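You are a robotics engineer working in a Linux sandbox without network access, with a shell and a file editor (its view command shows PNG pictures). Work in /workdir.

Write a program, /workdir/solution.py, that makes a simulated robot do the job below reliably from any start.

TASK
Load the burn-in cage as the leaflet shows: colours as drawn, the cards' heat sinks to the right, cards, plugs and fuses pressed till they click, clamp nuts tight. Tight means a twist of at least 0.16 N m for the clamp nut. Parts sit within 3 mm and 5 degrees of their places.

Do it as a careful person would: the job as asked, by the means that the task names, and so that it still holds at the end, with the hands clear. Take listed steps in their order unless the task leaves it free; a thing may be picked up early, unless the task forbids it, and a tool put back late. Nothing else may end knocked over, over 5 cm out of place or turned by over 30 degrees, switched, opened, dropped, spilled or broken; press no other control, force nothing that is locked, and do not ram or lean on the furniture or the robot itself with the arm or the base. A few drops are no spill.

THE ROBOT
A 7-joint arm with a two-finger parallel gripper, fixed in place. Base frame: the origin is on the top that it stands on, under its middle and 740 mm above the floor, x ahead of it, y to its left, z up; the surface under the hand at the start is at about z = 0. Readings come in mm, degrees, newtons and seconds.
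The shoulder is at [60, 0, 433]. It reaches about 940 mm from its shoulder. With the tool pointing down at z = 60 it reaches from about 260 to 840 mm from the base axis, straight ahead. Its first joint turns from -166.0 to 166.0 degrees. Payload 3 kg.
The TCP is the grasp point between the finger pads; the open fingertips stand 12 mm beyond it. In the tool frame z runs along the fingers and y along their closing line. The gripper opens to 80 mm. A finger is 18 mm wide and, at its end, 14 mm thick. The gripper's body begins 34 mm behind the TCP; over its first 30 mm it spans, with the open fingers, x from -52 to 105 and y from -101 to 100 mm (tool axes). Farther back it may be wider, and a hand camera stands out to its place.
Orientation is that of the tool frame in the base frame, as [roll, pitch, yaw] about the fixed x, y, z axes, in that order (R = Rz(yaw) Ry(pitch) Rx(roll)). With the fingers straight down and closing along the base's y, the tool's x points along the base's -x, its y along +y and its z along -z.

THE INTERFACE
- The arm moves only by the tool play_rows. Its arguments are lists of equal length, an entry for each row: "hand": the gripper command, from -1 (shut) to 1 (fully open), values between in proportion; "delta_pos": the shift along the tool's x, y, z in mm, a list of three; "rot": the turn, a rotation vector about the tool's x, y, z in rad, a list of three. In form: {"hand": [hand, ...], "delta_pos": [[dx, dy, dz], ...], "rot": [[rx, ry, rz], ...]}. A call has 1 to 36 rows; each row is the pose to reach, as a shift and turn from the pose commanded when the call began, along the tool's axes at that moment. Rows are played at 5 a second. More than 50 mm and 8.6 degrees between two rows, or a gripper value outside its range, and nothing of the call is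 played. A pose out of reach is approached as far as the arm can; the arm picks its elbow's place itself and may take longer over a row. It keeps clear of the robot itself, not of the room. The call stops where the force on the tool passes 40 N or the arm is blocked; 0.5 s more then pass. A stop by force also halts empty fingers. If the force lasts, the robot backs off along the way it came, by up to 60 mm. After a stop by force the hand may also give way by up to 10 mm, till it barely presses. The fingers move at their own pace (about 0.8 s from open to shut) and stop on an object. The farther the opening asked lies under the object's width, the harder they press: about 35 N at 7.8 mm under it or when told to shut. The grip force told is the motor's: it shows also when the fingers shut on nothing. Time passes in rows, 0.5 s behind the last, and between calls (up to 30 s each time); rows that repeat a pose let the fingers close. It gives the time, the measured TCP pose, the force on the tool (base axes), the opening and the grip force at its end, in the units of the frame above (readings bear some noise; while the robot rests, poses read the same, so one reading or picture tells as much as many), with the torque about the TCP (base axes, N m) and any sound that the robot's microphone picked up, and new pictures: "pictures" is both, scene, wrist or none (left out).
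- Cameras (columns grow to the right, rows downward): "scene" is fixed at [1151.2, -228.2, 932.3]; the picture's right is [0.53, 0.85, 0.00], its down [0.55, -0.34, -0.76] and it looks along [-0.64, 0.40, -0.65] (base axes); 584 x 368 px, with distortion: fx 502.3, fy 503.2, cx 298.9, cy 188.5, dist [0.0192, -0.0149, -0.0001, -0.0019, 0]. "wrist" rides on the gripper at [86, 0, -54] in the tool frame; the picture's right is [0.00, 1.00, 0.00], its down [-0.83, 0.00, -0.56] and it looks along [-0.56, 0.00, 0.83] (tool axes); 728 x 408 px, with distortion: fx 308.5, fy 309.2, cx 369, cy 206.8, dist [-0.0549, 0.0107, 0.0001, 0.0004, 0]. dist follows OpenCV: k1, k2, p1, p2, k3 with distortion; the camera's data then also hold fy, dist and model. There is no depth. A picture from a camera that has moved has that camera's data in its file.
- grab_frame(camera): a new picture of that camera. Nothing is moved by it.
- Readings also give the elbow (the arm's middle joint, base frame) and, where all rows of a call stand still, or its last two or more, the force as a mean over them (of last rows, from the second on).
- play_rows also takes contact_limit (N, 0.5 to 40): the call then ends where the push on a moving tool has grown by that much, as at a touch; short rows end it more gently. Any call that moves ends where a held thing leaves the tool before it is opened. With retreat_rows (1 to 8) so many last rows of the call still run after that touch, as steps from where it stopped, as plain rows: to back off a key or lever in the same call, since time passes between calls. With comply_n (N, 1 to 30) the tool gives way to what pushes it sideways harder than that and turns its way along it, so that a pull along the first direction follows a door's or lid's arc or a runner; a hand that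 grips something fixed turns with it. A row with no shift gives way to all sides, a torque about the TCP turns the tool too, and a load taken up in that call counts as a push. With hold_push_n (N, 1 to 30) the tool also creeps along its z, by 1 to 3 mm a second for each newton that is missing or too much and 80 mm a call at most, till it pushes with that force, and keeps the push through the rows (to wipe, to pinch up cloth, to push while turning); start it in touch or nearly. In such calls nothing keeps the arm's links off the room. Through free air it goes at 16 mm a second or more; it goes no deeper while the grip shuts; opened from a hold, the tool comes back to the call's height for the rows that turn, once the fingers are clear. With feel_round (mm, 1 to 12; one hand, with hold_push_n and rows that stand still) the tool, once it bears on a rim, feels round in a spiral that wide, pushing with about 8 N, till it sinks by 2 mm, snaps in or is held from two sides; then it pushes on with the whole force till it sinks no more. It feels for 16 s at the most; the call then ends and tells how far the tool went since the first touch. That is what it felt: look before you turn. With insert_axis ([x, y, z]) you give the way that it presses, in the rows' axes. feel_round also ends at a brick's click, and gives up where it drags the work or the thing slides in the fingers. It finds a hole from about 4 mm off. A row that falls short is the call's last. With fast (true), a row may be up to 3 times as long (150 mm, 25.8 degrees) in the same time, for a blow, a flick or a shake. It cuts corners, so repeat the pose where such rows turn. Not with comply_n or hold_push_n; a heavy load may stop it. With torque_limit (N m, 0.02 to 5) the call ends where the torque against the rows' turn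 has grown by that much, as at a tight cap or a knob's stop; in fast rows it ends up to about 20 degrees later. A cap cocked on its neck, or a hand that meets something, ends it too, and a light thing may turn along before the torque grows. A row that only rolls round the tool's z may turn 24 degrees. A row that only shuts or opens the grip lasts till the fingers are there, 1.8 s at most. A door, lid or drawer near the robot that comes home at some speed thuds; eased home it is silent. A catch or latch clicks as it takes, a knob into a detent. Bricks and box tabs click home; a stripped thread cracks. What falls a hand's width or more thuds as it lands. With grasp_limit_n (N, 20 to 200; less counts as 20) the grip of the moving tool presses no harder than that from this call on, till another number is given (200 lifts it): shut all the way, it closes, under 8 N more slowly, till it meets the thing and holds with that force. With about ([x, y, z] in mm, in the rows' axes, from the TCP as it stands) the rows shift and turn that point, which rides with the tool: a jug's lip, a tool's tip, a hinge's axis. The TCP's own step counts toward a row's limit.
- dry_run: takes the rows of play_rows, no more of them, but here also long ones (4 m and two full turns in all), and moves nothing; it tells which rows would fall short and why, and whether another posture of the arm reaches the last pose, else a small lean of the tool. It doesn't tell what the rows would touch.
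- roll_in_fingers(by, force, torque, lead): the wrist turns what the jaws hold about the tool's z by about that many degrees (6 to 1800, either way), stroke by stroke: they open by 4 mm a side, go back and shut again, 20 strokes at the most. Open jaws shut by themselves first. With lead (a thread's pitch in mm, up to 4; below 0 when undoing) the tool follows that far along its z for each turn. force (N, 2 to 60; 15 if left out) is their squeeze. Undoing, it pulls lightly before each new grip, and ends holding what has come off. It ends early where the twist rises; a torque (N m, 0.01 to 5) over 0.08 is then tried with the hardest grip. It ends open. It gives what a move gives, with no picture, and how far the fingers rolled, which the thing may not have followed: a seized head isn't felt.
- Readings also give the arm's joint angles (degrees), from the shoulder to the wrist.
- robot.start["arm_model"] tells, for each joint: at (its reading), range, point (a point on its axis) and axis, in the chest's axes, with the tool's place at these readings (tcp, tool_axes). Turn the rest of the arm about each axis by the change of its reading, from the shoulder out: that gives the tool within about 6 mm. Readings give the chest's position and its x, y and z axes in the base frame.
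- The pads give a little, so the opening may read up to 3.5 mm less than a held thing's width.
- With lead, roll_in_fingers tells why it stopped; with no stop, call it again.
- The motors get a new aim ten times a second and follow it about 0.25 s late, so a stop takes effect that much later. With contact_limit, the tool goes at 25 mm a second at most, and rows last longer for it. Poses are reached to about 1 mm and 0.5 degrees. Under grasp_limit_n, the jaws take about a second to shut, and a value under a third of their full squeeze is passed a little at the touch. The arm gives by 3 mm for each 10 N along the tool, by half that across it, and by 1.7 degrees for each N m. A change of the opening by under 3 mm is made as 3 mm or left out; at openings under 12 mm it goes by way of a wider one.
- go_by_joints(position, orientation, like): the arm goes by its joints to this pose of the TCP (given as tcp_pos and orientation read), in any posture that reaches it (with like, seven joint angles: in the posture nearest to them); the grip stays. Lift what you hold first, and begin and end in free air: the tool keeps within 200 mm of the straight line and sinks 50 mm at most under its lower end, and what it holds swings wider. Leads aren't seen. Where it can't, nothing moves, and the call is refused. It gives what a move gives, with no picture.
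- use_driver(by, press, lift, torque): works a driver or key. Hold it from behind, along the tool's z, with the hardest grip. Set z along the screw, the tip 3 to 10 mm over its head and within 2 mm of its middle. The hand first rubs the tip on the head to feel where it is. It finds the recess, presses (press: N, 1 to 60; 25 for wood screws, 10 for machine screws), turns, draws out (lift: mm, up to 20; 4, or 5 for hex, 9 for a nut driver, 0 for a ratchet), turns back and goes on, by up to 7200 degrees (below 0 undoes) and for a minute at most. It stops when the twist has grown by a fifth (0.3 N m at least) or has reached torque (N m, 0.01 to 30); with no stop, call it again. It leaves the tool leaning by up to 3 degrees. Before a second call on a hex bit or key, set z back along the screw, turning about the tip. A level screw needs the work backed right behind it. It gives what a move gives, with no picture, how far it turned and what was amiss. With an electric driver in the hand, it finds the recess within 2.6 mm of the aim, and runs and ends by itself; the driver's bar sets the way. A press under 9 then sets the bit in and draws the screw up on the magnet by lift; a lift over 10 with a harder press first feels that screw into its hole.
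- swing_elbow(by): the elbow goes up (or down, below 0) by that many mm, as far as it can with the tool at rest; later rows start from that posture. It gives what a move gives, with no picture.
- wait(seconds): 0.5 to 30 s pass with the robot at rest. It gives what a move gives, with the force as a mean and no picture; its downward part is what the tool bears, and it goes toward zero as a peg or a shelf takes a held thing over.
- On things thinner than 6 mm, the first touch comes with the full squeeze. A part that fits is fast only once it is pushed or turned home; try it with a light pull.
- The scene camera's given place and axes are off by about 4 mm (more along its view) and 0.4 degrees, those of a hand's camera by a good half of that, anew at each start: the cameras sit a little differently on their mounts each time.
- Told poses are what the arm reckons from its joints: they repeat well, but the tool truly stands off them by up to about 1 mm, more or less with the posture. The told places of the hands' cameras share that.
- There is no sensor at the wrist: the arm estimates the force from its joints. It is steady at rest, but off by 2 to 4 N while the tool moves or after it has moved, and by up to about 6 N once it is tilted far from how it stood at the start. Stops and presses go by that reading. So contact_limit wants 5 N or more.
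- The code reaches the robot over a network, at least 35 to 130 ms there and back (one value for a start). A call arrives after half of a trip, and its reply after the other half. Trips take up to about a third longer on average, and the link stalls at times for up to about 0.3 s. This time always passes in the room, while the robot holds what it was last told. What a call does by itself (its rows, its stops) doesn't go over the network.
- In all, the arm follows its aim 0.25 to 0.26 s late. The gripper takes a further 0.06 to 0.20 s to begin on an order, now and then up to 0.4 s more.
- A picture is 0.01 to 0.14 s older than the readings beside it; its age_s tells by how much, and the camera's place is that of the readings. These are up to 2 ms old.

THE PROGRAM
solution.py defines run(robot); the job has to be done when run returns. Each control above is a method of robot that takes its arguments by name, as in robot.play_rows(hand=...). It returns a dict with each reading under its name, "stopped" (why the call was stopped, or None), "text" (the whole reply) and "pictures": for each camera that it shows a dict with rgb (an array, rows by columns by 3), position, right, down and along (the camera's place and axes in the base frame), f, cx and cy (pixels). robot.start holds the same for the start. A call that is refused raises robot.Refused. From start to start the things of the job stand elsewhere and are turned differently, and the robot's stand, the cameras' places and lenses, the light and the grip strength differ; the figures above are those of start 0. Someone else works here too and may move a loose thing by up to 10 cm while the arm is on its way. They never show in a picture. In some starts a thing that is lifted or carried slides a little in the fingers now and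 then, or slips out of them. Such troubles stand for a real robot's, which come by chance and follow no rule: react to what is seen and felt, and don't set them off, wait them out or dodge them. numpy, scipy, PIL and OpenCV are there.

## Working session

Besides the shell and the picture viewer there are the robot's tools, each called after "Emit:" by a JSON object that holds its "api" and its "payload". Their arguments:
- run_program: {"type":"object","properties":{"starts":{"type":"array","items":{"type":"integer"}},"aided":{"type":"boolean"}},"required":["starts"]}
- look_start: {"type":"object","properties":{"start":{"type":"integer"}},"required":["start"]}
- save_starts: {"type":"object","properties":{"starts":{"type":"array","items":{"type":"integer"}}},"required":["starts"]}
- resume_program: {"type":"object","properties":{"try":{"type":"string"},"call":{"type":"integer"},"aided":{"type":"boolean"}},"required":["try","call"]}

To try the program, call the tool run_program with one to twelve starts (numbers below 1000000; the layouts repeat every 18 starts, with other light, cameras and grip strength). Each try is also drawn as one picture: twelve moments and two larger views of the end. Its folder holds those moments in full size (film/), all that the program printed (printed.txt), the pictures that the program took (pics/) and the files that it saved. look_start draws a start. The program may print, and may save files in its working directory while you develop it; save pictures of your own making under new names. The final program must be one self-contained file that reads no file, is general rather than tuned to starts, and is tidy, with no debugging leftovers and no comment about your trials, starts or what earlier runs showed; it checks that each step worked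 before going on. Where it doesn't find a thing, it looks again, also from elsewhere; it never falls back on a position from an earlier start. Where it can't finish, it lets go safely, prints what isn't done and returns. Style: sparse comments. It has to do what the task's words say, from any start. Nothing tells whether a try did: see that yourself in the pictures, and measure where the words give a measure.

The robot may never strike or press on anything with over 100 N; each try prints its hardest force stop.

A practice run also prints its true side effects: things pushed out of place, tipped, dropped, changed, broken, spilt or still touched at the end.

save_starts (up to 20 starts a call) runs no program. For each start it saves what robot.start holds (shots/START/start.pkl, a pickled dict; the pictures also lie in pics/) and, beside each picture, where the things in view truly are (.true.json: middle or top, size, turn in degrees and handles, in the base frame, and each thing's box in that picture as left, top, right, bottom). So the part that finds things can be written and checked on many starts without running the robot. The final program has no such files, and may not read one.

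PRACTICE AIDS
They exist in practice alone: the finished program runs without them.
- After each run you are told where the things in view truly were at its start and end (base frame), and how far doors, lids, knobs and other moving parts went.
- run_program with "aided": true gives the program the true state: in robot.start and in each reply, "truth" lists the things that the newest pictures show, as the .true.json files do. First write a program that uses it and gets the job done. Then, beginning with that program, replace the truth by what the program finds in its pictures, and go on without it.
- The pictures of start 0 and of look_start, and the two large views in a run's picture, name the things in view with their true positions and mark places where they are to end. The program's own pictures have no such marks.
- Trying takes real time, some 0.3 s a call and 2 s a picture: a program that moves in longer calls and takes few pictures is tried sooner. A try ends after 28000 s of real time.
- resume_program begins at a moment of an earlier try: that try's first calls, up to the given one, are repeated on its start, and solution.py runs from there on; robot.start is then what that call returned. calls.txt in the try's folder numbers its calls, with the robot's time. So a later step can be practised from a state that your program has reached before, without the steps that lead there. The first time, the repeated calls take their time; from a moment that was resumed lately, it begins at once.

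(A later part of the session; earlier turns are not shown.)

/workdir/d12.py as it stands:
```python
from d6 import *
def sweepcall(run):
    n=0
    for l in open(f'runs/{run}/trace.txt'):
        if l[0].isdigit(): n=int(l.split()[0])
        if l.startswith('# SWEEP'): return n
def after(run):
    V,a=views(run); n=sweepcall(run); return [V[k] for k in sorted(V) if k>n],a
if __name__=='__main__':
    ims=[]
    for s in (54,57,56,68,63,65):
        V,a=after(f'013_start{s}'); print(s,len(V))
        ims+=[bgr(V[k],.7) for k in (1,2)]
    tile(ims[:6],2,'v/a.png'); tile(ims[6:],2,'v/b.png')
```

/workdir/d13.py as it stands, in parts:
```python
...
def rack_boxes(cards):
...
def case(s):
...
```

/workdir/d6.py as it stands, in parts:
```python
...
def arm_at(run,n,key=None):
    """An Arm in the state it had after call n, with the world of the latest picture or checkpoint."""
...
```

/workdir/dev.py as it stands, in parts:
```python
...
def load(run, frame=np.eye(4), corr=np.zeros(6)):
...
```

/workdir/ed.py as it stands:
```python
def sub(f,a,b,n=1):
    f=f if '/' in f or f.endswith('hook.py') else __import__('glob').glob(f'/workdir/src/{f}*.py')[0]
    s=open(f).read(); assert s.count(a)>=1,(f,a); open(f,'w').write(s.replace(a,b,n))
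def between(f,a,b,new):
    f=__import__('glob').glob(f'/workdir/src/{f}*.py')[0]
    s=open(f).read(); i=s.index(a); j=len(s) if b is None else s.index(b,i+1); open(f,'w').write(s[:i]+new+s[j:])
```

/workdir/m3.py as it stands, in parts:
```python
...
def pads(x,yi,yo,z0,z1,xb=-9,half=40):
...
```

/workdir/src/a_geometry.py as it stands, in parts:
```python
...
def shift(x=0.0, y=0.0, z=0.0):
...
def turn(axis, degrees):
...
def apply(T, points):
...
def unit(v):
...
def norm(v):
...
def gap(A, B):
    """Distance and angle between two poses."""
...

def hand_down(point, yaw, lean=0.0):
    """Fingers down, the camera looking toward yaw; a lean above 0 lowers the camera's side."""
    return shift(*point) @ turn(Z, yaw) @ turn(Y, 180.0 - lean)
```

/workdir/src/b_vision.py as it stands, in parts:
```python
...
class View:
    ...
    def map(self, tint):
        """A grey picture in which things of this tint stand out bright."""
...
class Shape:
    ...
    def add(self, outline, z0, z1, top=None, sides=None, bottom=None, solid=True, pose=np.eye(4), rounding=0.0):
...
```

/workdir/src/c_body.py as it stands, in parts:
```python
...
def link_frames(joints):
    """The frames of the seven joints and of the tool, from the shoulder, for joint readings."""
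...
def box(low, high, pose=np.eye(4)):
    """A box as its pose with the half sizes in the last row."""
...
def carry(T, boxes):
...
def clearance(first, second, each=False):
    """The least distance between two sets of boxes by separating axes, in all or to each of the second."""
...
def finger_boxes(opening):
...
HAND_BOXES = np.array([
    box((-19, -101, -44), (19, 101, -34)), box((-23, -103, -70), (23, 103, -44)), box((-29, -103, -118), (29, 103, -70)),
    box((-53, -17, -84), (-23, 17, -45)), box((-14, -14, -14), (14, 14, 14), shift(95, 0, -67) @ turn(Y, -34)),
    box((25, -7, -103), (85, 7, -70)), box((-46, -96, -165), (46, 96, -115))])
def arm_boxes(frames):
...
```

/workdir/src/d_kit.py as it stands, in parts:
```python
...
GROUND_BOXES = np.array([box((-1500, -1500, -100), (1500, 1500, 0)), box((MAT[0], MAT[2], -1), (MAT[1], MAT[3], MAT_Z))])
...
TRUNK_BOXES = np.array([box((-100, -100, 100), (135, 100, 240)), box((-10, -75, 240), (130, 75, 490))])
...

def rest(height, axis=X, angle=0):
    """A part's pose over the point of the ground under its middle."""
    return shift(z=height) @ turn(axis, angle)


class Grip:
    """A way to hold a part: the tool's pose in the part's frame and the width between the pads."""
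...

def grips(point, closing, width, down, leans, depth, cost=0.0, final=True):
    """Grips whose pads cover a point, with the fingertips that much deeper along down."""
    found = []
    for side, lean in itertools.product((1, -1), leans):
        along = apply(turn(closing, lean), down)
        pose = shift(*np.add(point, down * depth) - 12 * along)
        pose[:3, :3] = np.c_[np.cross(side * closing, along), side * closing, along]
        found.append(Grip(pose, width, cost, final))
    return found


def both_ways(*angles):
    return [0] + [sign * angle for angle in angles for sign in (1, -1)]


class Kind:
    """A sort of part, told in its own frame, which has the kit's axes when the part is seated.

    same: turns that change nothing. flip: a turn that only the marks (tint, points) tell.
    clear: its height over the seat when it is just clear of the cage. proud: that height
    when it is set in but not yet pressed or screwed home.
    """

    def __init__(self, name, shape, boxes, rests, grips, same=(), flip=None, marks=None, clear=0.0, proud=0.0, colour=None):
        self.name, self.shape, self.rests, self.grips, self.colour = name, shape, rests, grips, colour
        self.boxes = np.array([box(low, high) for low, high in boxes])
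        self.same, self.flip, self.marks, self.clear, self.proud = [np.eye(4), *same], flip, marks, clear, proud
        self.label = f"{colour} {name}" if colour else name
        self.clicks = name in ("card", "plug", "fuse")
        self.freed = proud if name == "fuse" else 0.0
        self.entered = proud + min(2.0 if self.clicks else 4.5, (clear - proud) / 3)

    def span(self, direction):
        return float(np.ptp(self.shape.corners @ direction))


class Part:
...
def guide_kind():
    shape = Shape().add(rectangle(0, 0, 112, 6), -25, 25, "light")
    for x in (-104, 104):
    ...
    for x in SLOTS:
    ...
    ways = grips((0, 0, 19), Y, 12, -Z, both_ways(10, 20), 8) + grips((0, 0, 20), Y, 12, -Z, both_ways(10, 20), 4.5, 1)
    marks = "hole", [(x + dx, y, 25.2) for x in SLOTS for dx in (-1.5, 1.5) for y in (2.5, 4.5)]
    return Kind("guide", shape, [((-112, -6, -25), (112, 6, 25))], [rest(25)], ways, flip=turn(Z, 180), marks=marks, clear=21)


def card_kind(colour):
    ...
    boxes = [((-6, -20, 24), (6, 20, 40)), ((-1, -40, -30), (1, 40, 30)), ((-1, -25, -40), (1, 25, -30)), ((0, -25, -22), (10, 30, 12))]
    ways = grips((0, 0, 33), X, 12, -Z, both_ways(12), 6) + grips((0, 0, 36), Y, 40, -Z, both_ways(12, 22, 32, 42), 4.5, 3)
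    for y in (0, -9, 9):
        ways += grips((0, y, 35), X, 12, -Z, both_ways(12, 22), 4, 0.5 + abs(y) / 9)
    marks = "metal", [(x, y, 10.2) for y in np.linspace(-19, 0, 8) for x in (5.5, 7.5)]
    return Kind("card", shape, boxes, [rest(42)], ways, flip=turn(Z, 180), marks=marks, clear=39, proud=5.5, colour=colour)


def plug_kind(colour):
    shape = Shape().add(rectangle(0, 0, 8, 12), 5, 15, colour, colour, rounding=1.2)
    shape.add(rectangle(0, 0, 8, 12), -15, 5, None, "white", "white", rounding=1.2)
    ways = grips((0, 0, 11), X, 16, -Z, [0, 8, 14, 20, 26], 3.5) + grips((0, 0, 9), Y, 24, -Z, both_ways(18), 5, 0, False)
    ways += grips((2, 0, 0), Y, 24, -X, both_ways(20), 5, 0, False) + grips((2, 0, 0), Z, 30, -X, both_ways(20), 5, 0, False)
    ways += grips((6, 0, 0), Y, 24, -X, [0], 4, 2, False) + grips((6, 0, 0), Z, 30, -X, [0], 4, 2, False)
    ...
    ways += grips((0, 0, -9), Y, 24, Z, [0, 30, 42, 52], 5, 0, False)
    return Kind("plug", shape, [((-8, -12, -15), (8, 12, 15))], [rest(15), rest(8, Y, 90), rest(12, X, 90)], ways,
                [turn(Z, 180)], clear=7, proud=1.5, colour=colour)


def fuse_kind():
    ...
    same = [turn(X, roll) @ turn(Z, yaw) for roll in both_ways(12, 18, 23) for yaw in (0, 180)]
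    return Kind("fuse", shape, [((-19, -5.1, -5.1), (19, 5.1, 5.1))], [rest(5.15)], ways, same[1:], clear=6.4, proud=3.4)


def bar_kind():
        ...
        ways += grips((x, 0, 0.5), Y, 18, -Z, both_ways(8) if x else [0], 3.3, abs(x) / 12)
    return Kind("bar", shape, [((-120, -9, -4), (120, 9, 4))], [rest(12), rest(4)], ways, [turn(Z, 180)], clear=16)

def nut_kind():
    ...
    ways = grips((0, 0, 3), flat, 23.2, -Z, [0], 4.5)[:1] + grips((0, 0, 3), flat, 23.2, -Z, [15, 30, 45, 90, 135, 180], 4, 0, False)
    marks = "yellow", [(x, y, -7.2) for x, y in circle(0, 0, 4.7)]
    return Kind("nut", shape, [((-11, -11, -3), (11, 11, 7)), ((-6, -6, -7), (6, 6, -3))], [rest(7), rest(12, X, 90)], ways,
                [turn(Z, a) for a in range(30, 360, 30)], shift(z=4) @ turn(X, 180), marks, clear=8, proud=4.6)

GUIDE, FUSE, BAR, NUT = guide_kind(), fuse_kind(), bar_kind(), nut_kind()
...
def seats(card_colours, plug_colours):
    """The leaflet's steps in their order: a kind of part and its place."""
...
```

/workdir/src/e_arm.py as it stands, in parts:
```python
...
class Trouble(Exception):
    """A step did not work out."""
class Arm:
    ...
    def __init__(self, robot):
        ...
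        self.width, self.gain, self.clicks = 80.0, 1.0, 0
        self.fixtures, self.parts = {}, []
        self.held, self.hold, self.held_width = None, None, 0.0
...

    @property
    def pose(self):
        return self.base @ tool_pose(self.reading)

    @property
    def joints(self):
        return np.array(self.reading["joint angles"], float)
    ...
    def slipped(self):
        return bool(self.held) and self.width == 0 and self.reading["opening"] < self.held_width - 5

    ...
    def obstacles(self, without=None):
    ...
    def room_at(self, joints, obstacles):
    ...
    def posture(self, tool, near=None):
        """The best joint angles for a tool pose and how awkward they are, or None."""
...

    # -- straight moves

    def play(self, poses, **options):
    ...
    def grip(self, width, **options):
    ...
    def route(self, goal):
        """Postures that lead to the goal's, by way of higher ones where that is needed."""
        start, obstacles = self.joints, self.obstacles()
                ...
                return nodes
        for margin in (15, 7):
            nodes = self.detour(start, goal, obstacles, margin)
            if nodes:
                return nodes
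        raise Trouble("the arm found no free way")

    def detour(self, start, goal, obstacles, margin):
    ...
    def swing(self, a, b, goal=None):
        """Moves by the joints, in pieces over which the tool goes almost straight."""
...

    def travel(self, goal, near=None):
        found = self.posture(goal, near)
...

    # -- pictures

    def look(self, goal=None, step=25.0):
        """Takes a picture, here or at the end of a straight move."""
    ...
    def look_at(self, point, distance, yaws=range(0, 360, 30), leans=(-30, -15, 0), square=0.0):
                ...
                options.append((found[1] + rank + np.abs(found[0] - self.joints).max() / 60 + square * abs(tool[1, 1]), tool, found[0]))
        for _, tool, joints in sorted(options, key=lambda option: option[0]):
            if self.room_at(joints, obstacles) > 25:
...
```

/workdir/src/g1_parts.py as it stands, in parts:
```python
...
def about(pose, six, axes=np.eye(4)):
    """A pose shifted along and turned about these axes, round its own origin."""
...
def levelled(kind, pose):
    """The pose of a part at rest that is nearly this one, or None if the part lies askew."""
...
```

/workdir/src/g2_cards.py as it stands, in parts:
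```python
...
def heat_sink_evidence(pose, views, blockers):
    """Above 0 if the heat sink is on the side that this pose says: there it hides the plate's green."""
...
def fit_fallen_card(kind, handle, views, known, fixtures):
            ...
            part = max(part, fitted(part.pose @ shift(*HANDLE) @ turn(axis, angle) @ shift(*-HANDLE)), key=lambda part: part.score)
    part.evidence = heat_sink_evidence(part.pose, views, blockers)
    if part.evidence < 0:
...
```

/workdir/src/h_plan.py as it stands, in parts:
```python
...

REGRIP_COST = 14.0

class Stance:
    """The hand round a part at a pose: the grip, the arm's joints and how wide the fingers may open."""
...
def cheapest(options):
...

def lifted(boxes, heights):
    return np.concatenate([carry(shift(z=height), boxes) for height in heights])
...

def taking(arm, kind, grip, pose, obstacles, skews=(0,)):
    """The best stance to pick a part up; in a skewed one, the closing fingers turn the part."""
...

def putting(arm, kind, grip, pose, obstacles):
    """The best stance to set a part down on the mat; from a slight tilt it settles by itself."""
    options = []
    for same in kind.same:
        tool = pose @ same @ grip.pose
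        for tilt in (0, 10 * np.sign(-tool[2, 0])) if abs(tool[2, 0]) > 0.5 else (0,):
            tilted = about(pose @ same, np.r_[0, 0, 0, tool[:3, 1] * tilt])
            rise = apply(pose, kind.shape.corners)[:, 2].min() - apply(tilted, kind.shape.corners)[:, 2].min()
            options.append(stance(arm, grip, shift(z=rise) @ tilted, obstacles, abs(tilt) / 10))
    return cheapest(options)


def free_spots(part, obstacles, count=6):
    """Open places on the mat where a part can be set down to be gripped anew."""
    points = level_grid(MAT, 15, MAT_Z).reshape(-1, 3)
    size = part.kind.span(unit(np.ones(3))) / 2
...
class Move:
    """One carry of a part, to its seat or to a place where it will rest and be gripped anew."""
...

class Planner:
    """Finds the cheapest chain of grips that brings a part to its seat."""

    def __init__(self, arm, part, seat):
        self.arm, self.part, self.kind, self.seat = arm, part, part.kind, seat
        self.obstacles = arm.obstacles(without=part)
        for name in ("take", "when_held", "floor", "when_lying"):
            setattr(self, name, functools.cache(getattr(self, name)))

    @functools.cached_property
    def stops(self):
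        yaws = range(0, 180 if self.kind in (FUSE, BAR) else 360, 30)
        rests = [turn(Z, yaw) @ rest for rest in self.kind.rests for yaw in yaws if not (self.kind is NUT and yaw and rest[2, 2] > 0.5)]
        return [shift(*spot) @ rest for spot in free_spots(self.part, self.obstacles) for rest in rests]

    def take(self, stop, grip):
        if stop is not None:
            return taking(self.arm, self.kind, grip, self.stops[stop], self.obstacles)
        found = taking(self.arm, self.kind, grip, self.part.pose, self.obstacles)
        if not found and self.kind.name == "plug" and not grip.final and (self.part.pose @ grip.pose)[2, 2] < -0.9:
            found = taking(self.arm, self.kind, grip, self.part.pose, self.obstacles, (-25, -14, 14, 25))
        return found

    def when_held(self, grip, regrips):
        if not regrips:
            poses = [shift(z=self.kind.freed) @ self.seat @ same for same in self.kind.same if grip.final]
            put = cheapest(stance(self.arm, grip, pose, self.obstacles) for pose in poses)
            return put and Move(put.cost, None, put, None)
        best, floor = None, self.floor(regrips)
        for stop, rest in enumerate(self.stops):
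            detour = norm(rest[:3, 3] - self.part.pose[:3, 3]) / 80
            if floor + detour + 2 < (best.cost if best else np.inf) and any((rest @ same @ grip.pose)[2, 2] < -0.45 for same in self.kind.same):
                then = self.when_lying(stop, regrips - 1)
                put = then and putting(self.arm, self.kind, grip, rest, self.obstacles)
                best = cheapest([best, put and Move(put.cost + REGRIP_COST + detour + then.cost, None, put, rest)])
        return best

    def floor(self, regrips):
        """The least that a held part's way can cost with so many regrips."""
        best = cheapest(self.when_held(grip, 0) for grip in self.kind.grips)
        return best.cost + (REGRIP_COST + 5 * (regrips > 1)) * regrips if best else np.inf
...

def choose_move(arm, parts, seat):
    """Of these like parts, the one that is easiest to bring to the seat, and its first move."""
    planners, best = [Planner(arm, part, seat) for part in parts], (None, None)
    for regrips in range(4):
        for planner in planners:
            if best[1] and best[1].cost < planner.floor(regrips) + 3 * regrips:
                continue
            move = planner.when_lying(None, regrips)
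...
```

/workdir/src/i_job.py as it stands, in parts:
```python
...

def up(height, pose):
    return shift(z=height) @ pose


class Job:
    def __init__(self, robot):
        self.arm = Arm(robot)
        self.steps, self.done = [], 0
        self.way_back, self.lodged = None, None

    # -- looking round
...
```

```bash
cd /workdir && python3 - <<'E'
from ed import *
# ---- cards file tidy
between('g2','    part.evidence = heat_sink',None,'''    if heat_sink_evidence(part.pose, views, blockers) < 0:
        part.pose = part.pose @ kind.flip
    return part
''')
# ---- kit
between('d','def grips(point','def both_ways','''def pinch(tips, closing, along, width, cost, final):
    """The two grips with the fingertips at a point; they differ in the side that the camera is on."""
    poses = [shift(*tips - 12 * along) for _ in range(2)]
    for pose, side in zip(poses, (1, -1)):
        pose[:3, :3] = np.c_[np.cross(side * closing, along), side * closing, along]
    return [Grip(pose, width, cost, final) for pose in poses]


def grips(point, closing, width, down, leans, depth, cost=0.0, final=True):
    """Grips whose pads cover a point, with the fingertips that much deeper along down."""
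    both = [pinch(np.add(point, down * depth), closing, apply(turn(closing, lean), down), width, cost, final) for lean in leans]
    return [pair[side] for side in (0, 1) for pair in both]


''')
between('d','class Kind:','    def span','''class Kind:
    """A sort of part, told in its own frame, which has the kit's axes when the part is seated.

    rests: how it is kept. lays: how it may be set down to be gripped anew. holds: the places
    (point, closing line, width, depth) by which it is taken when it lies askew. same: turns
    that change nothing. flip: a turn that only the marks (tint, points) tell. clear: its height
    over the seat when it is just clear of the cage. proud: that height when it is set in but not
    yet pressed or screwed home. releases: the heights at which it may be let go.
    """

    def __init__(self, name, shape, boxes, rests, grips, holds, lays=None, same=(), flip=None, marks=None,
                 clear=0.0, proud=0.0, releases=(0,), colour=None):
        self.name, self.shape, self.colour, self.label = name, shape, colour, f"{colour} {name}" if colour else name
        self.boxes = np.array([box(low, high) for low, high in boxes])
        self.rests, self.lays, self.grips, self.holds = rests, lays or rests, grips, holds
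        self.same, self.flip, self.marks = [np.eye(4), *same], flip, marks
        self.clear, self.proud, self.releases = clear, proud, releases
        self.clicks = name in ("card", "plug", "fuse")
        self.entered = proud + min(2.0 if self.clicks else 4.5, (clear - proud) / 3)

''')
sub('d','''[rest(25)], ways, flip=turn(Z, 180), marks=marks, clear=21)''','''[rest(25)], ways, holds, flip=turn(Z, 180), marks=marks, clear=21)''')
sub('d','''    marks = "hole", [''','''    holds = [((x, 0, 19), Y, 12, 6) for x in (0, -25, 25, -50, 50)]
    marks = "hole", [''')
between('d','    ways = grips((0, 0, 33), X','def plug_kind','''    ways = grips((0, 0, 33), X, 12, -Z, both_ways(12), 6) + grips((0, 0, 36), Y, 40, -Z, both_ways(12, 22, 32, 42), 4.5, 3)
    ways += grips((0, 0, 36), Y, 40, -Z, (47, -47, 52, -52), 4, 3)
    for y in (0, -9, 9):
        ways += grips((0, y, 35), X, 12, -Z, both_ways(12, 22), 4, 0.5 + abs(y) / 9)
    holds = [((0, y, 33), X, 12, 4) for y in (0, -14, 14)] + [((0, 0, z), Y, 40, depth) for z in (35, 40) for depth in (2, 4)]
    holds += [((0, y, z), X, 1.6, 5) for y in (-35, 36) for z in (-25, -8, 8, 25)] + [((0, y, -34), X, 1.6, 5) for y in (-20, 0, 20)]
    marks = "metal", [(x, y, 10.2) for y in np.linspace(-19, 0, 8) for x in (5.5, 7.5)]
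    return Kind("card", shape, boxes, [rest(42)], ways, holds, [rest(4, Y, -85.4), rest(9.5, Y, 94)],
                flip=turn(Z, 180), marks=marks, clear=39, proud=5.5, releases=(0, 12, 22), colour=colour)


''')
sub('d','''    return Kind("plug", shape, [((-8, -12, -15), (8, 12, 15))], [rest(15), rest(8, Y, 90), rest(12, X, 90)], ways,
                [turn(Z, 180)], clear=7''','''    holds = [((0, 0, z), axis, width, 3) for z in (0, -10, 10) for axis, width in ((X, 16), (Y, 24))] + [((0, 0, 0), Z, 30, 3)]
    return Kind("plug", shape, [((-8, -12, -15), (8, 12, 15))], [rest(15), rest(8, Y, 90), rest(12, X, 90)], ways, holds,
                same=[turn(Z, 180)], clear=7''')
sub('d','''    return Kind("fuse", shape, [((-19, -5.1, -5.1), (19, 5.1, 5.1))], [rest(5.15)], ways, same[1:], clear=6.4, proud=3.4)''','''    holds = [((x, 0, 0), Y, 10, 2.5) for x in both_ways(3, 6, 10, 14)]
    return Kind("fuse", shape, [((-19, -5.1, -5.1), (19, 5.1, 5.1))], [rest(5.15)], ways, holds,
                same=same[1:], clear=6.4, proud=3.4, releases=(3.4,))''')
sub('d','''    return Kind("bar", shape, [((-120, -9, -4), (120, 9, 4))], [rest(12), rest(4)], ways, [turn(Z, 180)], clear=16)''','''    holds = [((x, 0, 0), Y, 18, 2.5) for x in both_ways(25, 50)]
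    return Kind("bar", shape, [((-120, -9, -4), (120, 9, 4))], [rest(12), rest(4)], ways, holds, [rest(4)], [turn(Z, 180)], clear=16)''')
sub('d','''[rest(7), rest(12, X, 90)], ways,
                [turn(Z, a) for a in range(30, 360, 30)], shift(z=4) @ turn(X, 180), marks, clear=8, proud=4.6)''','''[rest(7), rest(12, X, 90)], ways, holds,
                same=[turn(Z, a) for a in range(30, 360, 30)], flip=shift(z=4) @ turn(X, 180), marks=marks, clear=8, proud=4.6)''')
sub('d','''    marks = "yellow", [''','''    holds = [((0, 0, 2), apply(turn(Z, angle), flat), 23.2, 4) for angle in range(0, 180, 30)]
    marks = "yellow", [''')
sub('d','''def rest(height''','''def rack_boxes(card):
    """The two posts and the rail that hold a card in the rack."""
    return [box((-6, 36 * s, -42), (6, 47 * s, -4), card) for s in (1, -1)] + [box((-4, -36, -42), (4, 36, -28), card)]


def pin_boxes(guide):
    return [box((x - 3, -3, -25), (x + 3, 3, -4), guide) for x in (-104, 104)]


def rest(height''')
# ---- geometry helpers
sub('a','''def hand_down''','''def up(height, pose):
    return shift(z=height) @ pose


def backed(height, tool):
    """The tool drawn back on the steepest way that runs along its pads."""
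    return shift(*unit(Z - tool[:3, 1] * tool[2, 1]) * height) @ tool


def hand_down''')
sub('i','''def up(height, pose):
    return shift(z=height) @ pose


''','')
# ---- arm
sub('e','''        return bool(self.held) and self.width == 0 and self.reading["opening"] < self.held_width - 5''','''        return bool(self.held) and self.width == 0 and self.reading["opening"] < max(self.held_width - 5, self.held_width / 3)''')
sub('e','''        self.fixtures, self.parts = {}, []''','''        self.fixtures, self.parts, self.failures = {}, [], []''')
sub('e','''    # -- straight moves
''','''    def headroom(self, tool, joints, heights):
        """The greatest of these heights over a pose that the arm reaches without a wide swing, or the least."""
        for height in sorted(heights, reverse=True):
            found = self.posture(backed(height, tool), joints)
            if found and np.abs(found[0] - joints).max() < 20 + height / 4:
                break
        return height

    # -- straight moves
''')
sub('e','''        """Postures that lead to the goal's, by way of higher ones where that is needed."""''','''        """Postures that lead to the goal's, by way of higher ones where that is needed, or None."""''')
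sub('e','''        for margin in (15, 7):
            nodes = self.detour(start, goal, obstacles, margin)
            if nodes:
                return nodes
        raise Trouble("the arm found no free way")
''','''        return self.detour(start, goal, obstacles, 15) or self.detour(start, goal, obstacles, 7) or None
''')
between('e','    def travel','    # -- pictures','''    def follow(self, nodes, goal):
        for a, b in zip(nodes, nodes[1:]):
            self.swing(a, b, goal if b is nodes[-1] else None)

    def travel(self, goal, near=None):
        found = self.posture(goal, near)
        nodes = found and self.route(found[0])
        if not nodes:
            raise Trouble("the arm found no free way")
        self.follow(nodes, goal)

''')
between('e','        for _, tool, joints in sorted(options',None,'''        options.sort(key=lambda option: option[0])
        for _, tool, joints in itertools.islice((option for option in options if self.room_at(option[2], obstacles) > 25), 2):
            nodes = self.route(joints)
            if nodes:
                self.follow(nodes, tool)
                return self.look()
        return None
''')
# ---- planner
between('h','def lifted','def taking','''def swept(boxes, tool, heights):
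    """Boxes that ride on the tool, at these heights on its way down to a pose."""
    return np.concatenate([carry(backed(height, tool), boxes) for height in heights])


def stance(arm, grip, pose, obstacles, cost=0.0, width=None):
    """How well the hand can come down on a part in this grip and leave again, or None."""
    tool, width = pose @ grip.pose, width or grip.width
    if tool[2, 2] > -0.45 or abs(tool[2, 1]) > 0.75:
        return None
    low = clearance(carry(tool, HAND_BOXES), GROUND_BOXES)
    if low < 4 or clearance(carry(tool, finger_boxes(width + 4)), GROUND_BOXES) < 0.8:
        return None
    near = obstacles[clearance(box((-30, -30, -10), (30, 30, 60), shift(*tool[:3, 3]))[None], obstacles, each=True) < 150]
    low = min(low, clearance(swept(HAND_BOXES, tool, (0, 30, 70)), np.concatenate([near, carry(arm.base, TRUNK_BOXES)])))
    if low < 3:
        return None
    room, spare = -1.0, 0.0
    for play in (5.0, 3.5, 2.5, 1.5) if width else (0.0,):
        if (play or 5) > room:
            fingers = swept(finger_boxes(width + 2 * play), tool, (0, 14, 28, 50))
            room, spare = max((room, spare), (min(clearance(fingers, near), play or 5), play))
    found = room > 0.3 and arm.posture(tool)
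    above = found and arm.posture(backed(60, tool), found[0])
    if not above:
        return None
    if clearance(arm_boxes([arm.shoulder @ f for f in link_frames(found[0])]), np.concatenate([obstacles, GROUND_BOXES])) < 10:
        return None
    cost += grip.cost + (found[1] + above[1]) / 2 + 8 * (1 + tool[2, 2]) + 12 * tool[2, 1] ** 2
    cost += 8 * max(0, 1 - room / 4) ** 2 + 8 * max(0, 1 - low / 14) ** 2 + max(0, np.abs(above[0] - found[0]).max() - 30) / 10
    cost += FAILURE_COST * sum(np.all(np.array(gap(tool, failed)) < (6, 12)) for failed in arm.failures)
    return Stance(grip, pose, found[0], width + 2 * spare, cost)


def grips_as_it_lies(part):
    """Grips from about above for a part in any pose."""
    kind, down, found = part.kind, -part.pose[2, :3], []
    for (point, closing, width, depth), lean in itertools.product(kind.holds, both_ways(15, 30, 45)):
        if abs(closing @ down) < 0.75:
            along = apply(turn(closing, lean), unit(down - closing * (closing @ down)))
            found += pinch(point + depth * along, closing, along, width, 3 + 4 * (width < 3), kind.name in ("guide", "card", "bar"))
    return [grip for grip in found
            if clearance(swept(finger_boxes(grip.width + 2), part.pose @ grip.pose, (0, 12, 25, 40)), part.boxes) > 0.4
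            and clearance(swept(HAND_BOXES, part.pose @ grip.pose, (0, 30)), part.boxes) > 4]


''')
sub('h','REGRIP_COST = 14.0','REGRIP_COST, FAILURE_COST = 14.0, 10.0')
between('h','def putting','def free_spots','''def putting(arm, kind, grip, pose, obstacles):
    """The best stance to set a part down on the mat; it settles from a slight tilt, a card from a steep one."""
    options = []
    for same in kind.same:
        along = (pose @ same @ grip.pose)[:3, 2]
        for tilt in (0, 10, 35, 55, 68, 75)[:6 if kind.name == "card" else 2]:
            if not tilt or along[2] > -0.87:
                tilted = about(pose @ same, np.r_[0, 0, 0, unit(np.cross(Z, along)) * tilt])
                rise = apply(pose, kind.shape.corners)[:, 2].min() - apply(tilted, kind.shape.corners)[:, 2].min()
                aside = unit(along * (1, 1, 0)) * 40 * (1 - np.cos(np.radians(tilt)))
                options.append(stance(arm, grip, shift(*aside + rise * Z) @ tilted, obstacles, tilt / 10))
    return cheapest(options)


''')
between('h','class Planner','def choose_move','''class Planner:
    """Finds the cheapest chain of grips that brings a part to its seat."""

    def __init__(self, arm, part, seat):
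        self.arm, self.part, self.kind, self.seat = arm, part, part.kind, seat
        self.obstacles = arm.obstacles(without=part)
        for name in ("take", "when_held", "floor", "when_lying"):
            setattr(self, name, functools.cache(getattr(self, name)))

    @functools.cached_property
    def stops(self):
        yaws = range(0, 180 if self.kind in (FUSE, BAR) else 360, 30)
        rests = [turn(Z, yaw) @ rest for rest in self.kind.lays for yaw in yaws if not (self.kind is NUT and yaw and rest[2, 2] > 0.5)]
        return [shift(*spot) @ rest for spot in free_spots(self.part, self.obstacles) for rest in rests]

    @functools.cached_property
    def first_grips(self):
        """The usual grips, and others too if the part lies askew or those do not reach it."""
        if not self.part.askew and any(self.take(None, grip) for grip in self.kind.grips):
            return self.kind.grips
        return self.kind.grips + grips_as_it_lies(self.part)

    def take(self, stop, grip):
        if stop is not None:
            return taking(self.arm, self.kind, grip, self.stops[stop], self.obstacles)
        if grip not in self.kind.grips:
            return stance(self.arm, grip, self.part.pose, self.obstacles)
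        found = taking(self.arm, self.kind, grip, self.part.pose, self.obstacles)
        if not found and self.kind.name == "plug" and not grip.final and (self.part.pose @ grip.pose)[2, 2] < -0.9:
            found = taking(self.arm, self.kind, grip, self.part.pose, self.obstacles, (-25, -14, 14, 25))
        return found

    def when_held(self, grip, regrips):
        if not regrips:
            ways = itertools.product(enumerate(self.kind.releases), self.kind.same if grip.final else [])
            put = cheapest(stance(self.arm, grip, up(height, self.seat) @ same, self.obstacles, 5 * k) for (k, height), same in ways)
            return put and Move(put.cost, None, put, None)
        best, floor = None, self.floor(regrips)
        for stop, rest in enumerate(self.stops):
            detour = norm(rest[:3, 3] - self.part.pose[:3, 3]) / 80
            steep = self.kind.name == "card" or any((rest @ same @ grip.pose)[2, 2] < -0.45 for same in self.kind.same)
            if steep and floor + detour + 2 < (best.cost if best else np.inf):
                then = self.when_lying(stop, regrips - 1)
                if then and REGRIP_COST + detour + then.cost < (best.cost if best else np.inf):
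                    put = putting(self.arm, self.kind, grip, rest, self.obstacles)
                    best = cheapest([best, put and Move(put.cost + REGRIP_COST + detour + then.cost, None, put, rest)])
        return best

    def floor(self, regrips):
        """The least that a held part's way can cost with so many regrips."""
        best = cheapest(self.when_held(grip, 0) for grip in self.kind.grips)
        return best.cost + (REGRIP_COST + 5 * (regrips > 1)) * regrips if best else np.inf

    def when_lying(self, stop, regrips):
        """The first move from a stop, or with None from where the part is, with just so many regrips."""
        best, ways = None, self.first_grips if stop is None else self.kind.grips
        takes = [self.take(stop, grip) for grip in ways if regrips or self.when_held(grip, 0)]
        for rank, take in enumerate(sorted(filter(None, takes), key=lambda take: take.cost)):
            if not best or take.cost + self.floor(regrips) < best.cost and (rank < 12 or not regrips):
                then = self.when_held(take.grip, regrips)
                best = cheapest([best, then and Move(take.cost + then.cost, take, then.put, then.rest)])
        return best

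    def ways_to_lay_down(self, grip):
        """Moves that only free the hand, one for each free place."""
        moves = []
        for _, rests in itertools.groupby(self.stops, key=lambda rest: tuple(rest[:2, 3])):
            puts = [(putting(self.arm, self.kind, grip, rest, self.obstacles), rest) for rest in rests]
            moves.append(cheapest(put and Move(put.cost, None, put, rest) for put, rest in puts))
        return sorted(filter(None, moves), key=lambda move: move.cost)


''')
sub('h','''    for regrips in range(4):
        for planner in planners:
            if best[1] and best[1].cost < planner.floor(regrips) + 3 * regrips:
                continue''','''    for regrips in range(4):
        for planner in planners:
            if best[1] and (best[1].cost < planner.floor(regrips) + 3 * regrips or regrips > 1 and planner.kind.name == "card"):
                continue''')
sub('d','''    @property
    def blocker(self):''','''    @property
    def askew(self):
        return levelled(self.kind, self.pose) is None

    @property
    def blocker(self):''')
E
cat > d14.py <<'E'
from d13 import *
def desc(st):
    T = st.tool; return f"{T[:3,3].round().astype(int).tolist()} v{np.degrees(np.arccos(-T[2,2])):.0f} c{np.degrees(np.arcsin(T[2,1])):.0f} w{st.grip.width:.0f}+{st.opening-st.grip.width:.0f} ${st.cost:.0f}"
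if __name__=='__main__':
  for s in map(int,sys.argv[1:]):
    V,a,known,fallen,fx=case(s); arm=arm_at(f'013_start{s}',40); arm.failures=[]; arm.fixtures=fx
    guides=[p for p in known if p.kind is GUIDE]
    fx['pins']=np.array([b for y in (96,152) for b in pin_boxes(shift(-258,y,33))])
    steps=seats(['red']*6,['red']*6)
    for label,pose in pickle.load(open(f'v/f{s}.pkl','rb')):
        part=Part(KINDS[label],pose); n=2
        arm.parts=[p for p in known if p.kind is not GUIDE]+[Part(k,p) for k,p in steps[:2+n]]+[part]
        t=time.time(); p,m=choose_move(arm,[part],steps[2+n][1])
        print(s,label,pose[:3,3].round(),'tilt',round(np.degrees(np.arccos(pose[2,2]))),'nx',pose[2,0].round(2),round(time.time()-t),'s',m and (round(m.cost),desc(m.take),desc(m.put),m.rest is not None and m.rest[2,0].round(1)),flush=True)
E
(python3 d14.py 54 57 56 > v/o1.txt 2>&1 &) ; timeout 500 python3 d14.py 68 63 65 > v/o2.txt 2>&1; sleep 20; cat v/o1.txt v/o2.txt
```

```text
54 red card [-249.   -3.   45.] tilt 73 nx -0.7 3 s None
54 yellow card [-206.   -0.   58.] tilt 32 nx -0.31 6 s (20, '[-200, -21, 100] v35 c18 w2+10 $12', '[-16, 2, 106] v3 c0 w2+10 $7', False)
54 blue card [-255.   49.   57.] tilt 124 nx -0.47 3 s (62, '[-234, 37, 101] v28 c28 w2+10 $14', '[-256, 135, 99] v25 c-25 w2+10 $22', np.float64(1.0))
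57 blue card [-341.  -33.   48.] tilt 90 nx 0.09 6 s (51, '[-354, -10, 90] v16 c5 w2+10 $7', '[-303, 120, 98] v16 c16 w2+10 $16', np.float64(1.0))
57 yellow card [-317.   34.   42.] tilt 38 nx 0.61 5 s (7, '[-341, 41, 77] v26 c-2 w40+10 $4', '[-14, 37, 117] v12 c0 w40+10 $3', False)
57 red card [-105.  -74.   41.] tilt 96 nx -0.99 2 s None
56 yellow card [ -59. -234.    9.] tilt 94 nx -1.0 2 s None
56 red card [-72. -38.  50.] tilt 97 nx -0.99 3 s None
56 blue card [-290.   -4.   41.] tilt 90 nx -0.57 3 s (58, '[-279, -39, 59] v37 c-35 w12+10 $18', '[-316, 151, 83] v14 c14 w12+10 $11', np.float64(1.0))
68 red card [-235.   16.   62.] tilt 39 nx -0.19 5 s (7, '[-237, -15, 91] v27 c-11 w12+5 $4', '[-16, 30, 117] v12 c0 w12+7 $3', False)
68 yellow card [-324.   39.   42.] tilt 90 nx -0.55 3 s (21, '[-317, 77, 60] v44 c-34 w12+10 $11', '[-16, 16, 111] v60 c0 w12+7 $9', False)
68 blue card [-305.   16.   42.] tilt 88 nx -0.11 3 s None
63 red card [-224.   34.   56.] tilt 42 nx -0.2 5 s (8, '[-218, 59, 90] v30 c-11 w12+10 $7', '[-16, 35, 117] v12 c0 w12+7 $2', False)
63 blue card [-252.    7.   46.] tilt 46 nx -0.6 4 s None
65 red card [-243.   18.   61.] tilt 50 nx -0.23 7 s (21, '[-231, 22, 110] v20 c13 w2+7 $12', '[-16, 77, 105] v34 c0 w2+10 $8', False)
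65 yellow card [-331.   24.   60.] tilt 48 nx 0.25 6 s (19, '[-344, 31, 109] v15 c-15 w2+7 $9', '[-16, 78, 104] v46 c0 w2+10 $9', False)
```

```bash
cd /workdir && cat > d15.py <<'E'
from d14 import *
for s,lab in ((56,'yellow card'),(63,'blue card'),(54,'red card'),(57,'red card')):
    V,a,known,fallen,fx=case(s); arm=arm_at(f'013_start{s}',40); arm.failures=[]; arm.fixtures=fx
    steps=seats(['red']*6,['red']*6)
    pose=dict(pickle.load(open(f'v/f{s}.pkl','rb')))[lab]; part=Part(KINDS[lab],pose)
    arm.parts=[p for p in known if p.kind is not GUIDE]+[Part(k,p) for k,p in steps[:4] if s!=57]+[part]
    P=Planner(arm,part,steps[4][1]); G=P.first_grips
    T=sorted(filter(None,[P.take(None,g) for g in G]),key=lambda t:t.cost)
    print(s,lab,'robot',arm.base[:3,3].round(),len(G)-len(part.kind.grips),len(T),[desc(t) for t in T[:4]])
    print(' spots',np.round(free_spots(part,P.obstacles)).tolist(),'stops ok',sum(bool(P.when_lying(k,0)) for k in range(len(P.stops))),len(P.stops))
    if T: print(' lay',[desc(m.put) for m in P.ways_to_lay_down(T[0].grip)])
    print(pose.round(2))
E
python3 d15.py
```

```text
56 yellow card robot [497. 360.   0.] 18 0 []
 spots [[-195.0, 130.0, 8.0], [-255.0, 130.0, 8.0], [-315.0, 130.0, 8.0]] stops ok 0 72
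[[   0.07    0.07   -1.    -58.57]
 [   0.02   -1.     -0.07 -233.82]
 [  -1.     -0.01   -0.07    9.44]
 [   0.      0.      0.      1.  ]]
63 blue card robot [492. 367.   0.] 94 0 []
 spots [[-255.0, 130.0, 8.0], [-195.0, 130.0, 8.0], [-315.0, 130.0, 8.0]] stops ok 0 72
[[   0.8     0.28    0.53 -252.04]
 [   0.02    0.87   -0.49    6.6 ]
 [  -0.6     0.4     0.69   46.5 ]
 [   0.      0.      0.      1.  ]]
54 red card robot [-254. -288.    0.] 74 0 []
 spots [[-255.0, 130.0, 8.0], [-195.0, 130.0, 8.0], [-315.0, 130.0, 8.0]] stops ok 7 72
[[   0.68    0.74    0.01 -248.51]
 [  -0.21    0.21   -0.96   -2.52]
 [  -0.7     0.65    0.29   44.69]
 [   0.      0.      0.      1.  ]]
57 red card robot [-355. -288.    0.] 18 0 []
 spots [[-195.0, 130.0, 8.0], [-255.0, 130.0, 8.0], [-315.0, 130.0, 8.0]] stops ok 15 72
[[   0.1    -0.48   -0.87 -105.4 ]
 [  -0.02   -0.88    0.48  -73.5 ]
 [  -0.99   -0.03   -0.1    41.23]
 [   0.      0.      0.      1.  ]]
```

```bash
cd /workdir && cat > why.py <<'E'
import collections, dev
_src=open('/workdir/src/h_plan.py').read(); _s=_src[_src.index('def stance'):_src.index('def grips_as_it')]
for _k,_r in enumerate(['angle','ground','hand','room/reach','links']): _s=_s.replace('return None',f'return "{_r}"' if _r!='room/reach' else 'return "room" if room<=0.3 else "reach" if not found else "above"',1)
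exec(_s.replace('def stance','def why_not'),vars(dev)); why_not=dev.why_not
def tally(rs): return dict(collections.Counter(r if isinstance(r,str) else 'ok' for r in rs))
E
cat > d15.py <<'E'
from d14 import *
from why import *
for s,lab in ((56,'yellow card'),(63,'blue card'),(54,'red card'),(57,'red card')):
    V,a,known,fallen,fx=case(s); arm=arm_at(f'013_start{s}',40); arm.failures=[]; arm.fixtures=fx
    steps=seats(['red']*6,['red']*6)
    pose=dict(pickle.load(open(f'v/f{s}.pkl','rb')))[lab]; part=Part(KINDS[lab],pose)
    arm.parts=[p for p in known if p.kind is not GUIDE]+[Part(k,p) for k,p in steps[:4] if s!=57]+[part]
    P=Planner(arm,part,steps[4][1]); G=P.first_grips[len(part.kind.grips):]
    print(s,lab,{w:tally(why_not(arm,g,pose,P.obstacles) for g in G if g.width==w) for w in (1.6,12,40)})
    big=[g for g in part.kind.grips if g.width==40 and abs(g.pose[0,2])>.6]
    print(' seat',[(round(np.degrees(np.arcsin(g.pose[0,2]))),int(g.pose[1,1]),[ (lambda r: r if isinstance(r,str) else 'OK')(why_not(arm,g,up(h,P.seat),P.obstacles)) for h in (0,12,22)]) for g in big if g.pose[2,0]>0])
    print(' stops',tally(why_not(arm,g,r,P.obstacles) for g in big for r in P.stops))
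E
python3 d15.py; python3 - <<'E'
import cv2,numpy as np,glob
ims=[cv2.imread(sorted(glob.glob(f'/workdir/runs/013_start{s}/pics/*scene.png'))[-1]) for s in (54,56,63,65)]
cv2.imwrite('/workdir/v/a.png',np.vstack([np.hstack(ims[:2]),np.hstack(ims[2:])]))
E
```

```text
56 yellow card {1.6: {}, 12: {}, 40: {'ground': 10, 'reach': 8}}
 seat [(-42, 1, ['OK', 'OK', 'OK']), (42, -1, ['hand', 'OK', 'OK']), (-47, 1, ['OK', 'OK', 'OK']), (-52, 1, ['OK', 'OK', 'OK']), (47, -1, ['hand', 'hand', 'OK']), (52, -1, ['hand', 'hand', 'hand'])]
 stops {'ground': 227, 'angle': 432, 'hand': 163, 'reach': 27, 'links': 15}
63 blue card {1.6: {'hand': 14}, 12: {'hand': 36, 'room': 4}, 40: {'room': 34, 'hand': 6}}
 seat [(-42, 1, ['OK', 'OK', 'OK']), (42, -1, ['hand', 'OK', 'OK']), (-47, 1, ['OK', 'OK', 'OK']), (-52, 1, ['OK', 'OK', 'OK']), (47, -1, ['hand', 'hand', 'OK']), (52, -1, ['hand', 'hand', 'hand'])]
 stops {'ground': 227, 'angle': 432, 'hand': 179, 'reach': 23, 'links': 3}
54 red card {1.6: {'ground': 4, 'hand': 14}, 12: {'hand': 8, 'ground': 20}, 40: {'ground': 12, 'hand': 16}}
 seat [(-42, 1, ['OK', 'OK', 'OK']), (42, -1, ['hand', 'OK', 'OK']), (-47, 1, ['OK', 'OK', 'OK']), (-52, 1, ['OK', 'OK', 'OK']), (47, -1, ['hand', 'hand', 'OK']), (52, -1, ['hand', 'hand', 'hand'])]
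 stops {'ground': 227, 'angle': 432, 'hand': 152, 'ok': 24, 'links': 29}
57 red card {1.6: {}, 12: {}, 40: {'hand': 15, 'ground': 3}}
 seat [(-42, 1, ['OK', 'OK', 'OK']), (42, -1, ['hand', 'OK', 'OK']), (-47, 1, ['OK', 'OK', 'OK']), (-52, 1, ['OK', 'OK', 'OK']), (47, -1, ['hand', 'hand', 'OK']), (52, -1, ['hand', 'hand', 'hand'])]
 stops {'ground': 227, 'angle': 432, 'hand': 136, 'ok': 51, 'links': 18}
```

View /workdir/v/a.png

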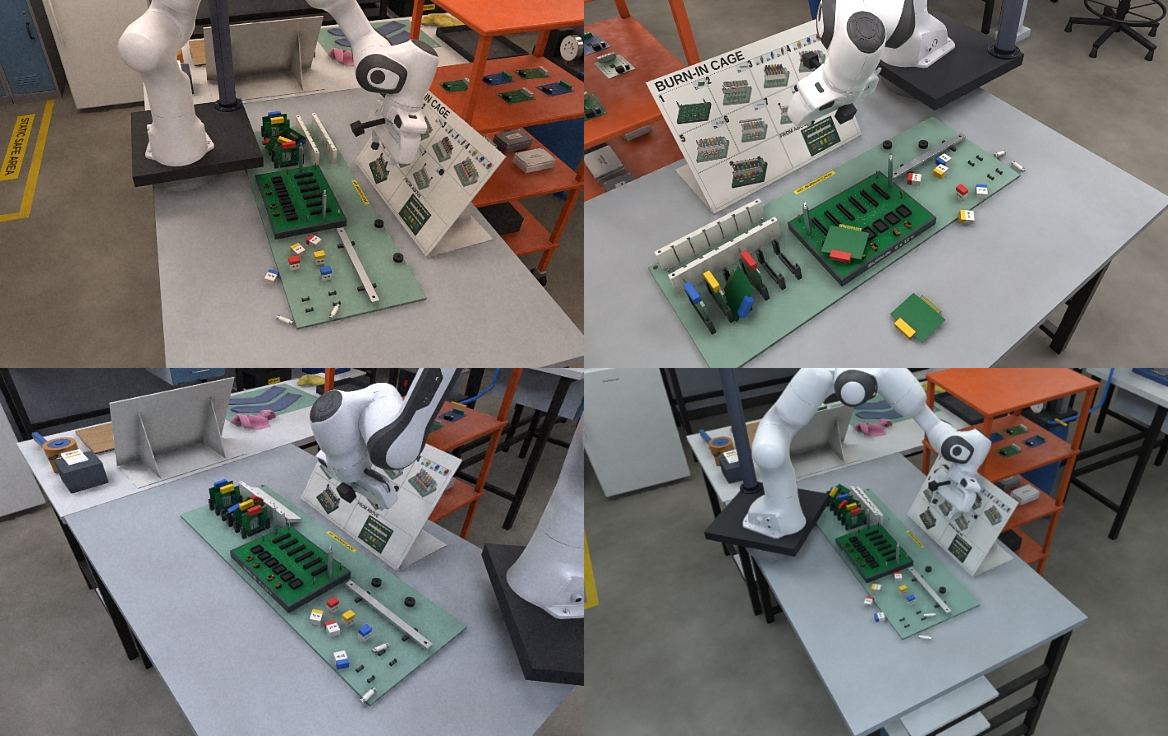

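```bash
cd /workdir && grep -h "# sits\|# press [0-9]\|# pushed\|# rolled" runs/010_start{45,39,38}/trace.txt | sed 's/  */ /g; s/^# //' | cut -c1-90 | tr '\n' ';' | sed 's/pushed \(-\?[0-9]*\.[0-9]\)[0-9]*/pushed \1/g' | cut -c1-5200
```

```text
sits guide [-0.19 -0.19 -0. ] [ 0.03 0.11 -0.13] 0.86;sits guide [-0.11 -0.27 0.08] [-0.32 -0.08 0.05] 0.86;pushed -0.4 1;sits red card [-1.26 0.12 0.34] [ 0.23 -0.08 -0.19] 0.73;pushed -1.0 1;sits blue card [-1.21 0.23 0.12] [-0.56 -0.77 -0.12] 0.84;pushed 0.4 1;sits yellow card [-0.87 -0.66 0.57] [ 0.83 -0.79 -0.3 ] 0.99;pushed 0.1 1;sits yellow card [-1.1 -0.77 0.2 ] [0.46 1.48 0.18] 0.85;pushed 0.5 1;sits red card [-0.66 -0.54 0.57] [ 0.69 -0.72 -0.19] 0.97;pushed 0.2 1;sits blue card [-1.09 -0.15 0.15] [0.39 1.63 0.25] 0.85;pushed 1.7 1;sits red plug [ 0.11 -0.76 0.37] [-0.24 -0.14 0.38] 0.71;pushed 0.7 1;sits blue plug [ 0.21 -0.46 0.67] [-1.08 0.13 0.03] 0.95;pushed 1.1 1;sits yellow plug [ 0.41 -0.21 0.78] [-0.24 0.21 0.3 ] 1.0;pushed 0.0 1;sits yellow plug [0.31 0.51 0.32] [ 1.06 0.12 -0.06] 0.87;pushed -0.4 1;sits red plug [0.13 0.22 0.55] [ 0.42 -0.24 0.13] 0.87;pushed -0.3 1;sits blue plug [0.36 0.33 0.56] [ 0.5 0.16 -0.13] 1.0;press 8 2.2 0;press 16 0.9 0;press 24 0.6 0;press 34 0.1 1;sits fuse [-0.15 -0.61 0.32] [ 0.05 -0.09 -0.05] 0.63;press 8 1.0 0;press 16 0.8 0;press 24 0.7 0;press 34 0.0 1;sits fuse [-0.2 -0.48 0.31] [ 0.04 -0.08 -0.14] 0.63;sits bar [-0.1 0.12 -0.34] [-0. 0.16 -0.29] 0.95;rolled 960.0 141.9 None;rolled 900.0 140.3 None;rolled 326.0 139.7 the twist at the wrist rose to the torque asked for;sits nut [ 0.1 -0.87 -0.44] [-0.09 -0.01 -0.2 ] 0.95;rolled 1080.0 141.9 None;rolled 1080.0 139.2 None;rolled 21.0 139.1 the twist at the wrist rose to the torque asked for;sits nut [ 0.12 -0.35 -0.26] [ 0.07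 -0.08 -0.02] 1.0;sits guide [-0.52 0.11 -0.12] [-0.1 0.78 -1.66] 0.12;sits guide [0.13 0.03 0.13] [-0.19 0.13 0. ] 0.88;sits guide [ 0.38 -0.09 -0.01] [-0.22 0.1 0.11] 0.89;pushed -0.5 1;sits red card [ 1.22 0.11 -0.56] [-0.29 -0.93 0.11] 0.86;pushed 0.3 1;sits blue card [0.47 0.62 0.13] [-0.77 -0.18 -0.08] 0.97;pushed 0.0 1;sits yellow card [0.53 0.5 0.09] [-0.48 -0.77 -0.31] 1.0;pushed -0.0 1;sits yellow card [-0.32 1.16 -0.1 ] [-0.19 0.21 -0.1 ] 0.93;pushed -0.3 1;sits red card [-0.28 0.3 0.02] [-0.24 0.7 -0.23] 0.99;pushed -0.2 1;sits blue card [-0.65 1.41 -0.06] [-0.24 0.29 -0.35] 0.91;pushed 0.6 1;sits red plug [-0.02 -0.59 0.27] [ 0.61 -0.09 -0.01] 0.81;pushed 0.5 1;sits blue plug [ 0.04 -0.26 0.33] [ 0.52 0.09 -0.08] 0.83;pushed 0.4 1;sits yellow plug [ 0.03 -0.17 0.4 ] [0.53 0.05 0.09] 0.86;pushed 0.6 1;sits yellow plug [-0.19 -0.18 0.49] [ 0.63 -0.02 -0.28] 0.79;sits red plug [-1.53 -0.23 1.5 ] [-1.47 0.78 0.2 ] 0.47;pushed -0.2 1;sits red plug [0.05 0.45 0.41] [0.76 0.01 0.03] 0.87;sits blue plug [0. 0. 0.] [0. 0. 0.] 0.0;pushed 0.4 1;sits blue plug [-0.18 0.02 0.63] [ 0.6 0.11 -0.03] 0.86;press 8 2.8 0;press 16 -0.2 1;sits fuse [ 0.16 -0.32 -0.07] [-0. 0.03 -0.01] 0.78;sits guide [-0.49 -0.03 0.14] [-0.06 0.21 -0.21] 0.89;sits guide [ 0.17 -0.02 0.17] [-0.14 0.09 -0.02] 0.89;pushed -0.4 1;sits red card [-0.86 -0.09 -0.08] [ 0.11 -0.48 0.04] 0.75;pushed 0.0 1;sits blue card [-1.32 -0.6 0.31] [ 0.4 -0.4 -0.42] 0.91;pushed 0.2 1;sits yellow card [-1.04 -0.8 0.08] [ 0.9 -0.51 -0.1 ] 0.97;pushed -0.3 1;sits yellow card [-1.57 -0.47 -0.73] [0.39 1.08 0.11] 0.91;pushed 0.3 1;sits red card [-0.99 -0.67 0.25] [ 0.77 -0.71 0.06] 0.93;pushed -0.8 1;sits blue card [-0.98 0.05 -0.5 ] [0.2 1.14 0.15] 0.9;pushed 1.5 1;sits red plug [-0.13 0.04 0.61] [-0.1 -0.01 0.01] 0.98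;pushed -0.0 1;sits blue plug [-0.01 0.22 0.29] [ 0.95 0.23 -0.11] 1.0;pushed -0.1 1;sits yellow plug [-0.09 -0.17 0.32] [-0.07 -0.1 -0.14] 0.8;pushed 0.9 1;sits yellow plug [-0.13 0.04 0.42] [-0.26 -0.01 -0.19] 0.89;pushed -0.2 1;sits red plug [-0.04 0.02 0.47] [ 0.89 -0.08 0.1 ] 0.98;pushed 0.7 1;sits blue plug [0.12 0.17 0.37] [0.63 0.04 0.08] 1.0;press 8 2.8 0;press 16 0.4 0;press 24 0.3 0;press 34 -0.1 1;sits fuse [-0.49 -0.17 0.24] [ 0.02 -0.22 -0.39] 0.73;sits fuse [0. 0. 0.] [0. 0. 0.] 0.0;press 8 3.8 0;press 16 3.9 0;press 24 3.8 0;press 34 3.7 0;sits fuse [-0. -0.37 -0.03] [-0.02 -0.01 -0.21] 0.43;sits fuse [-0. -0.19 -0.05] [-0.02 -0. -0.25] 0.43;
```

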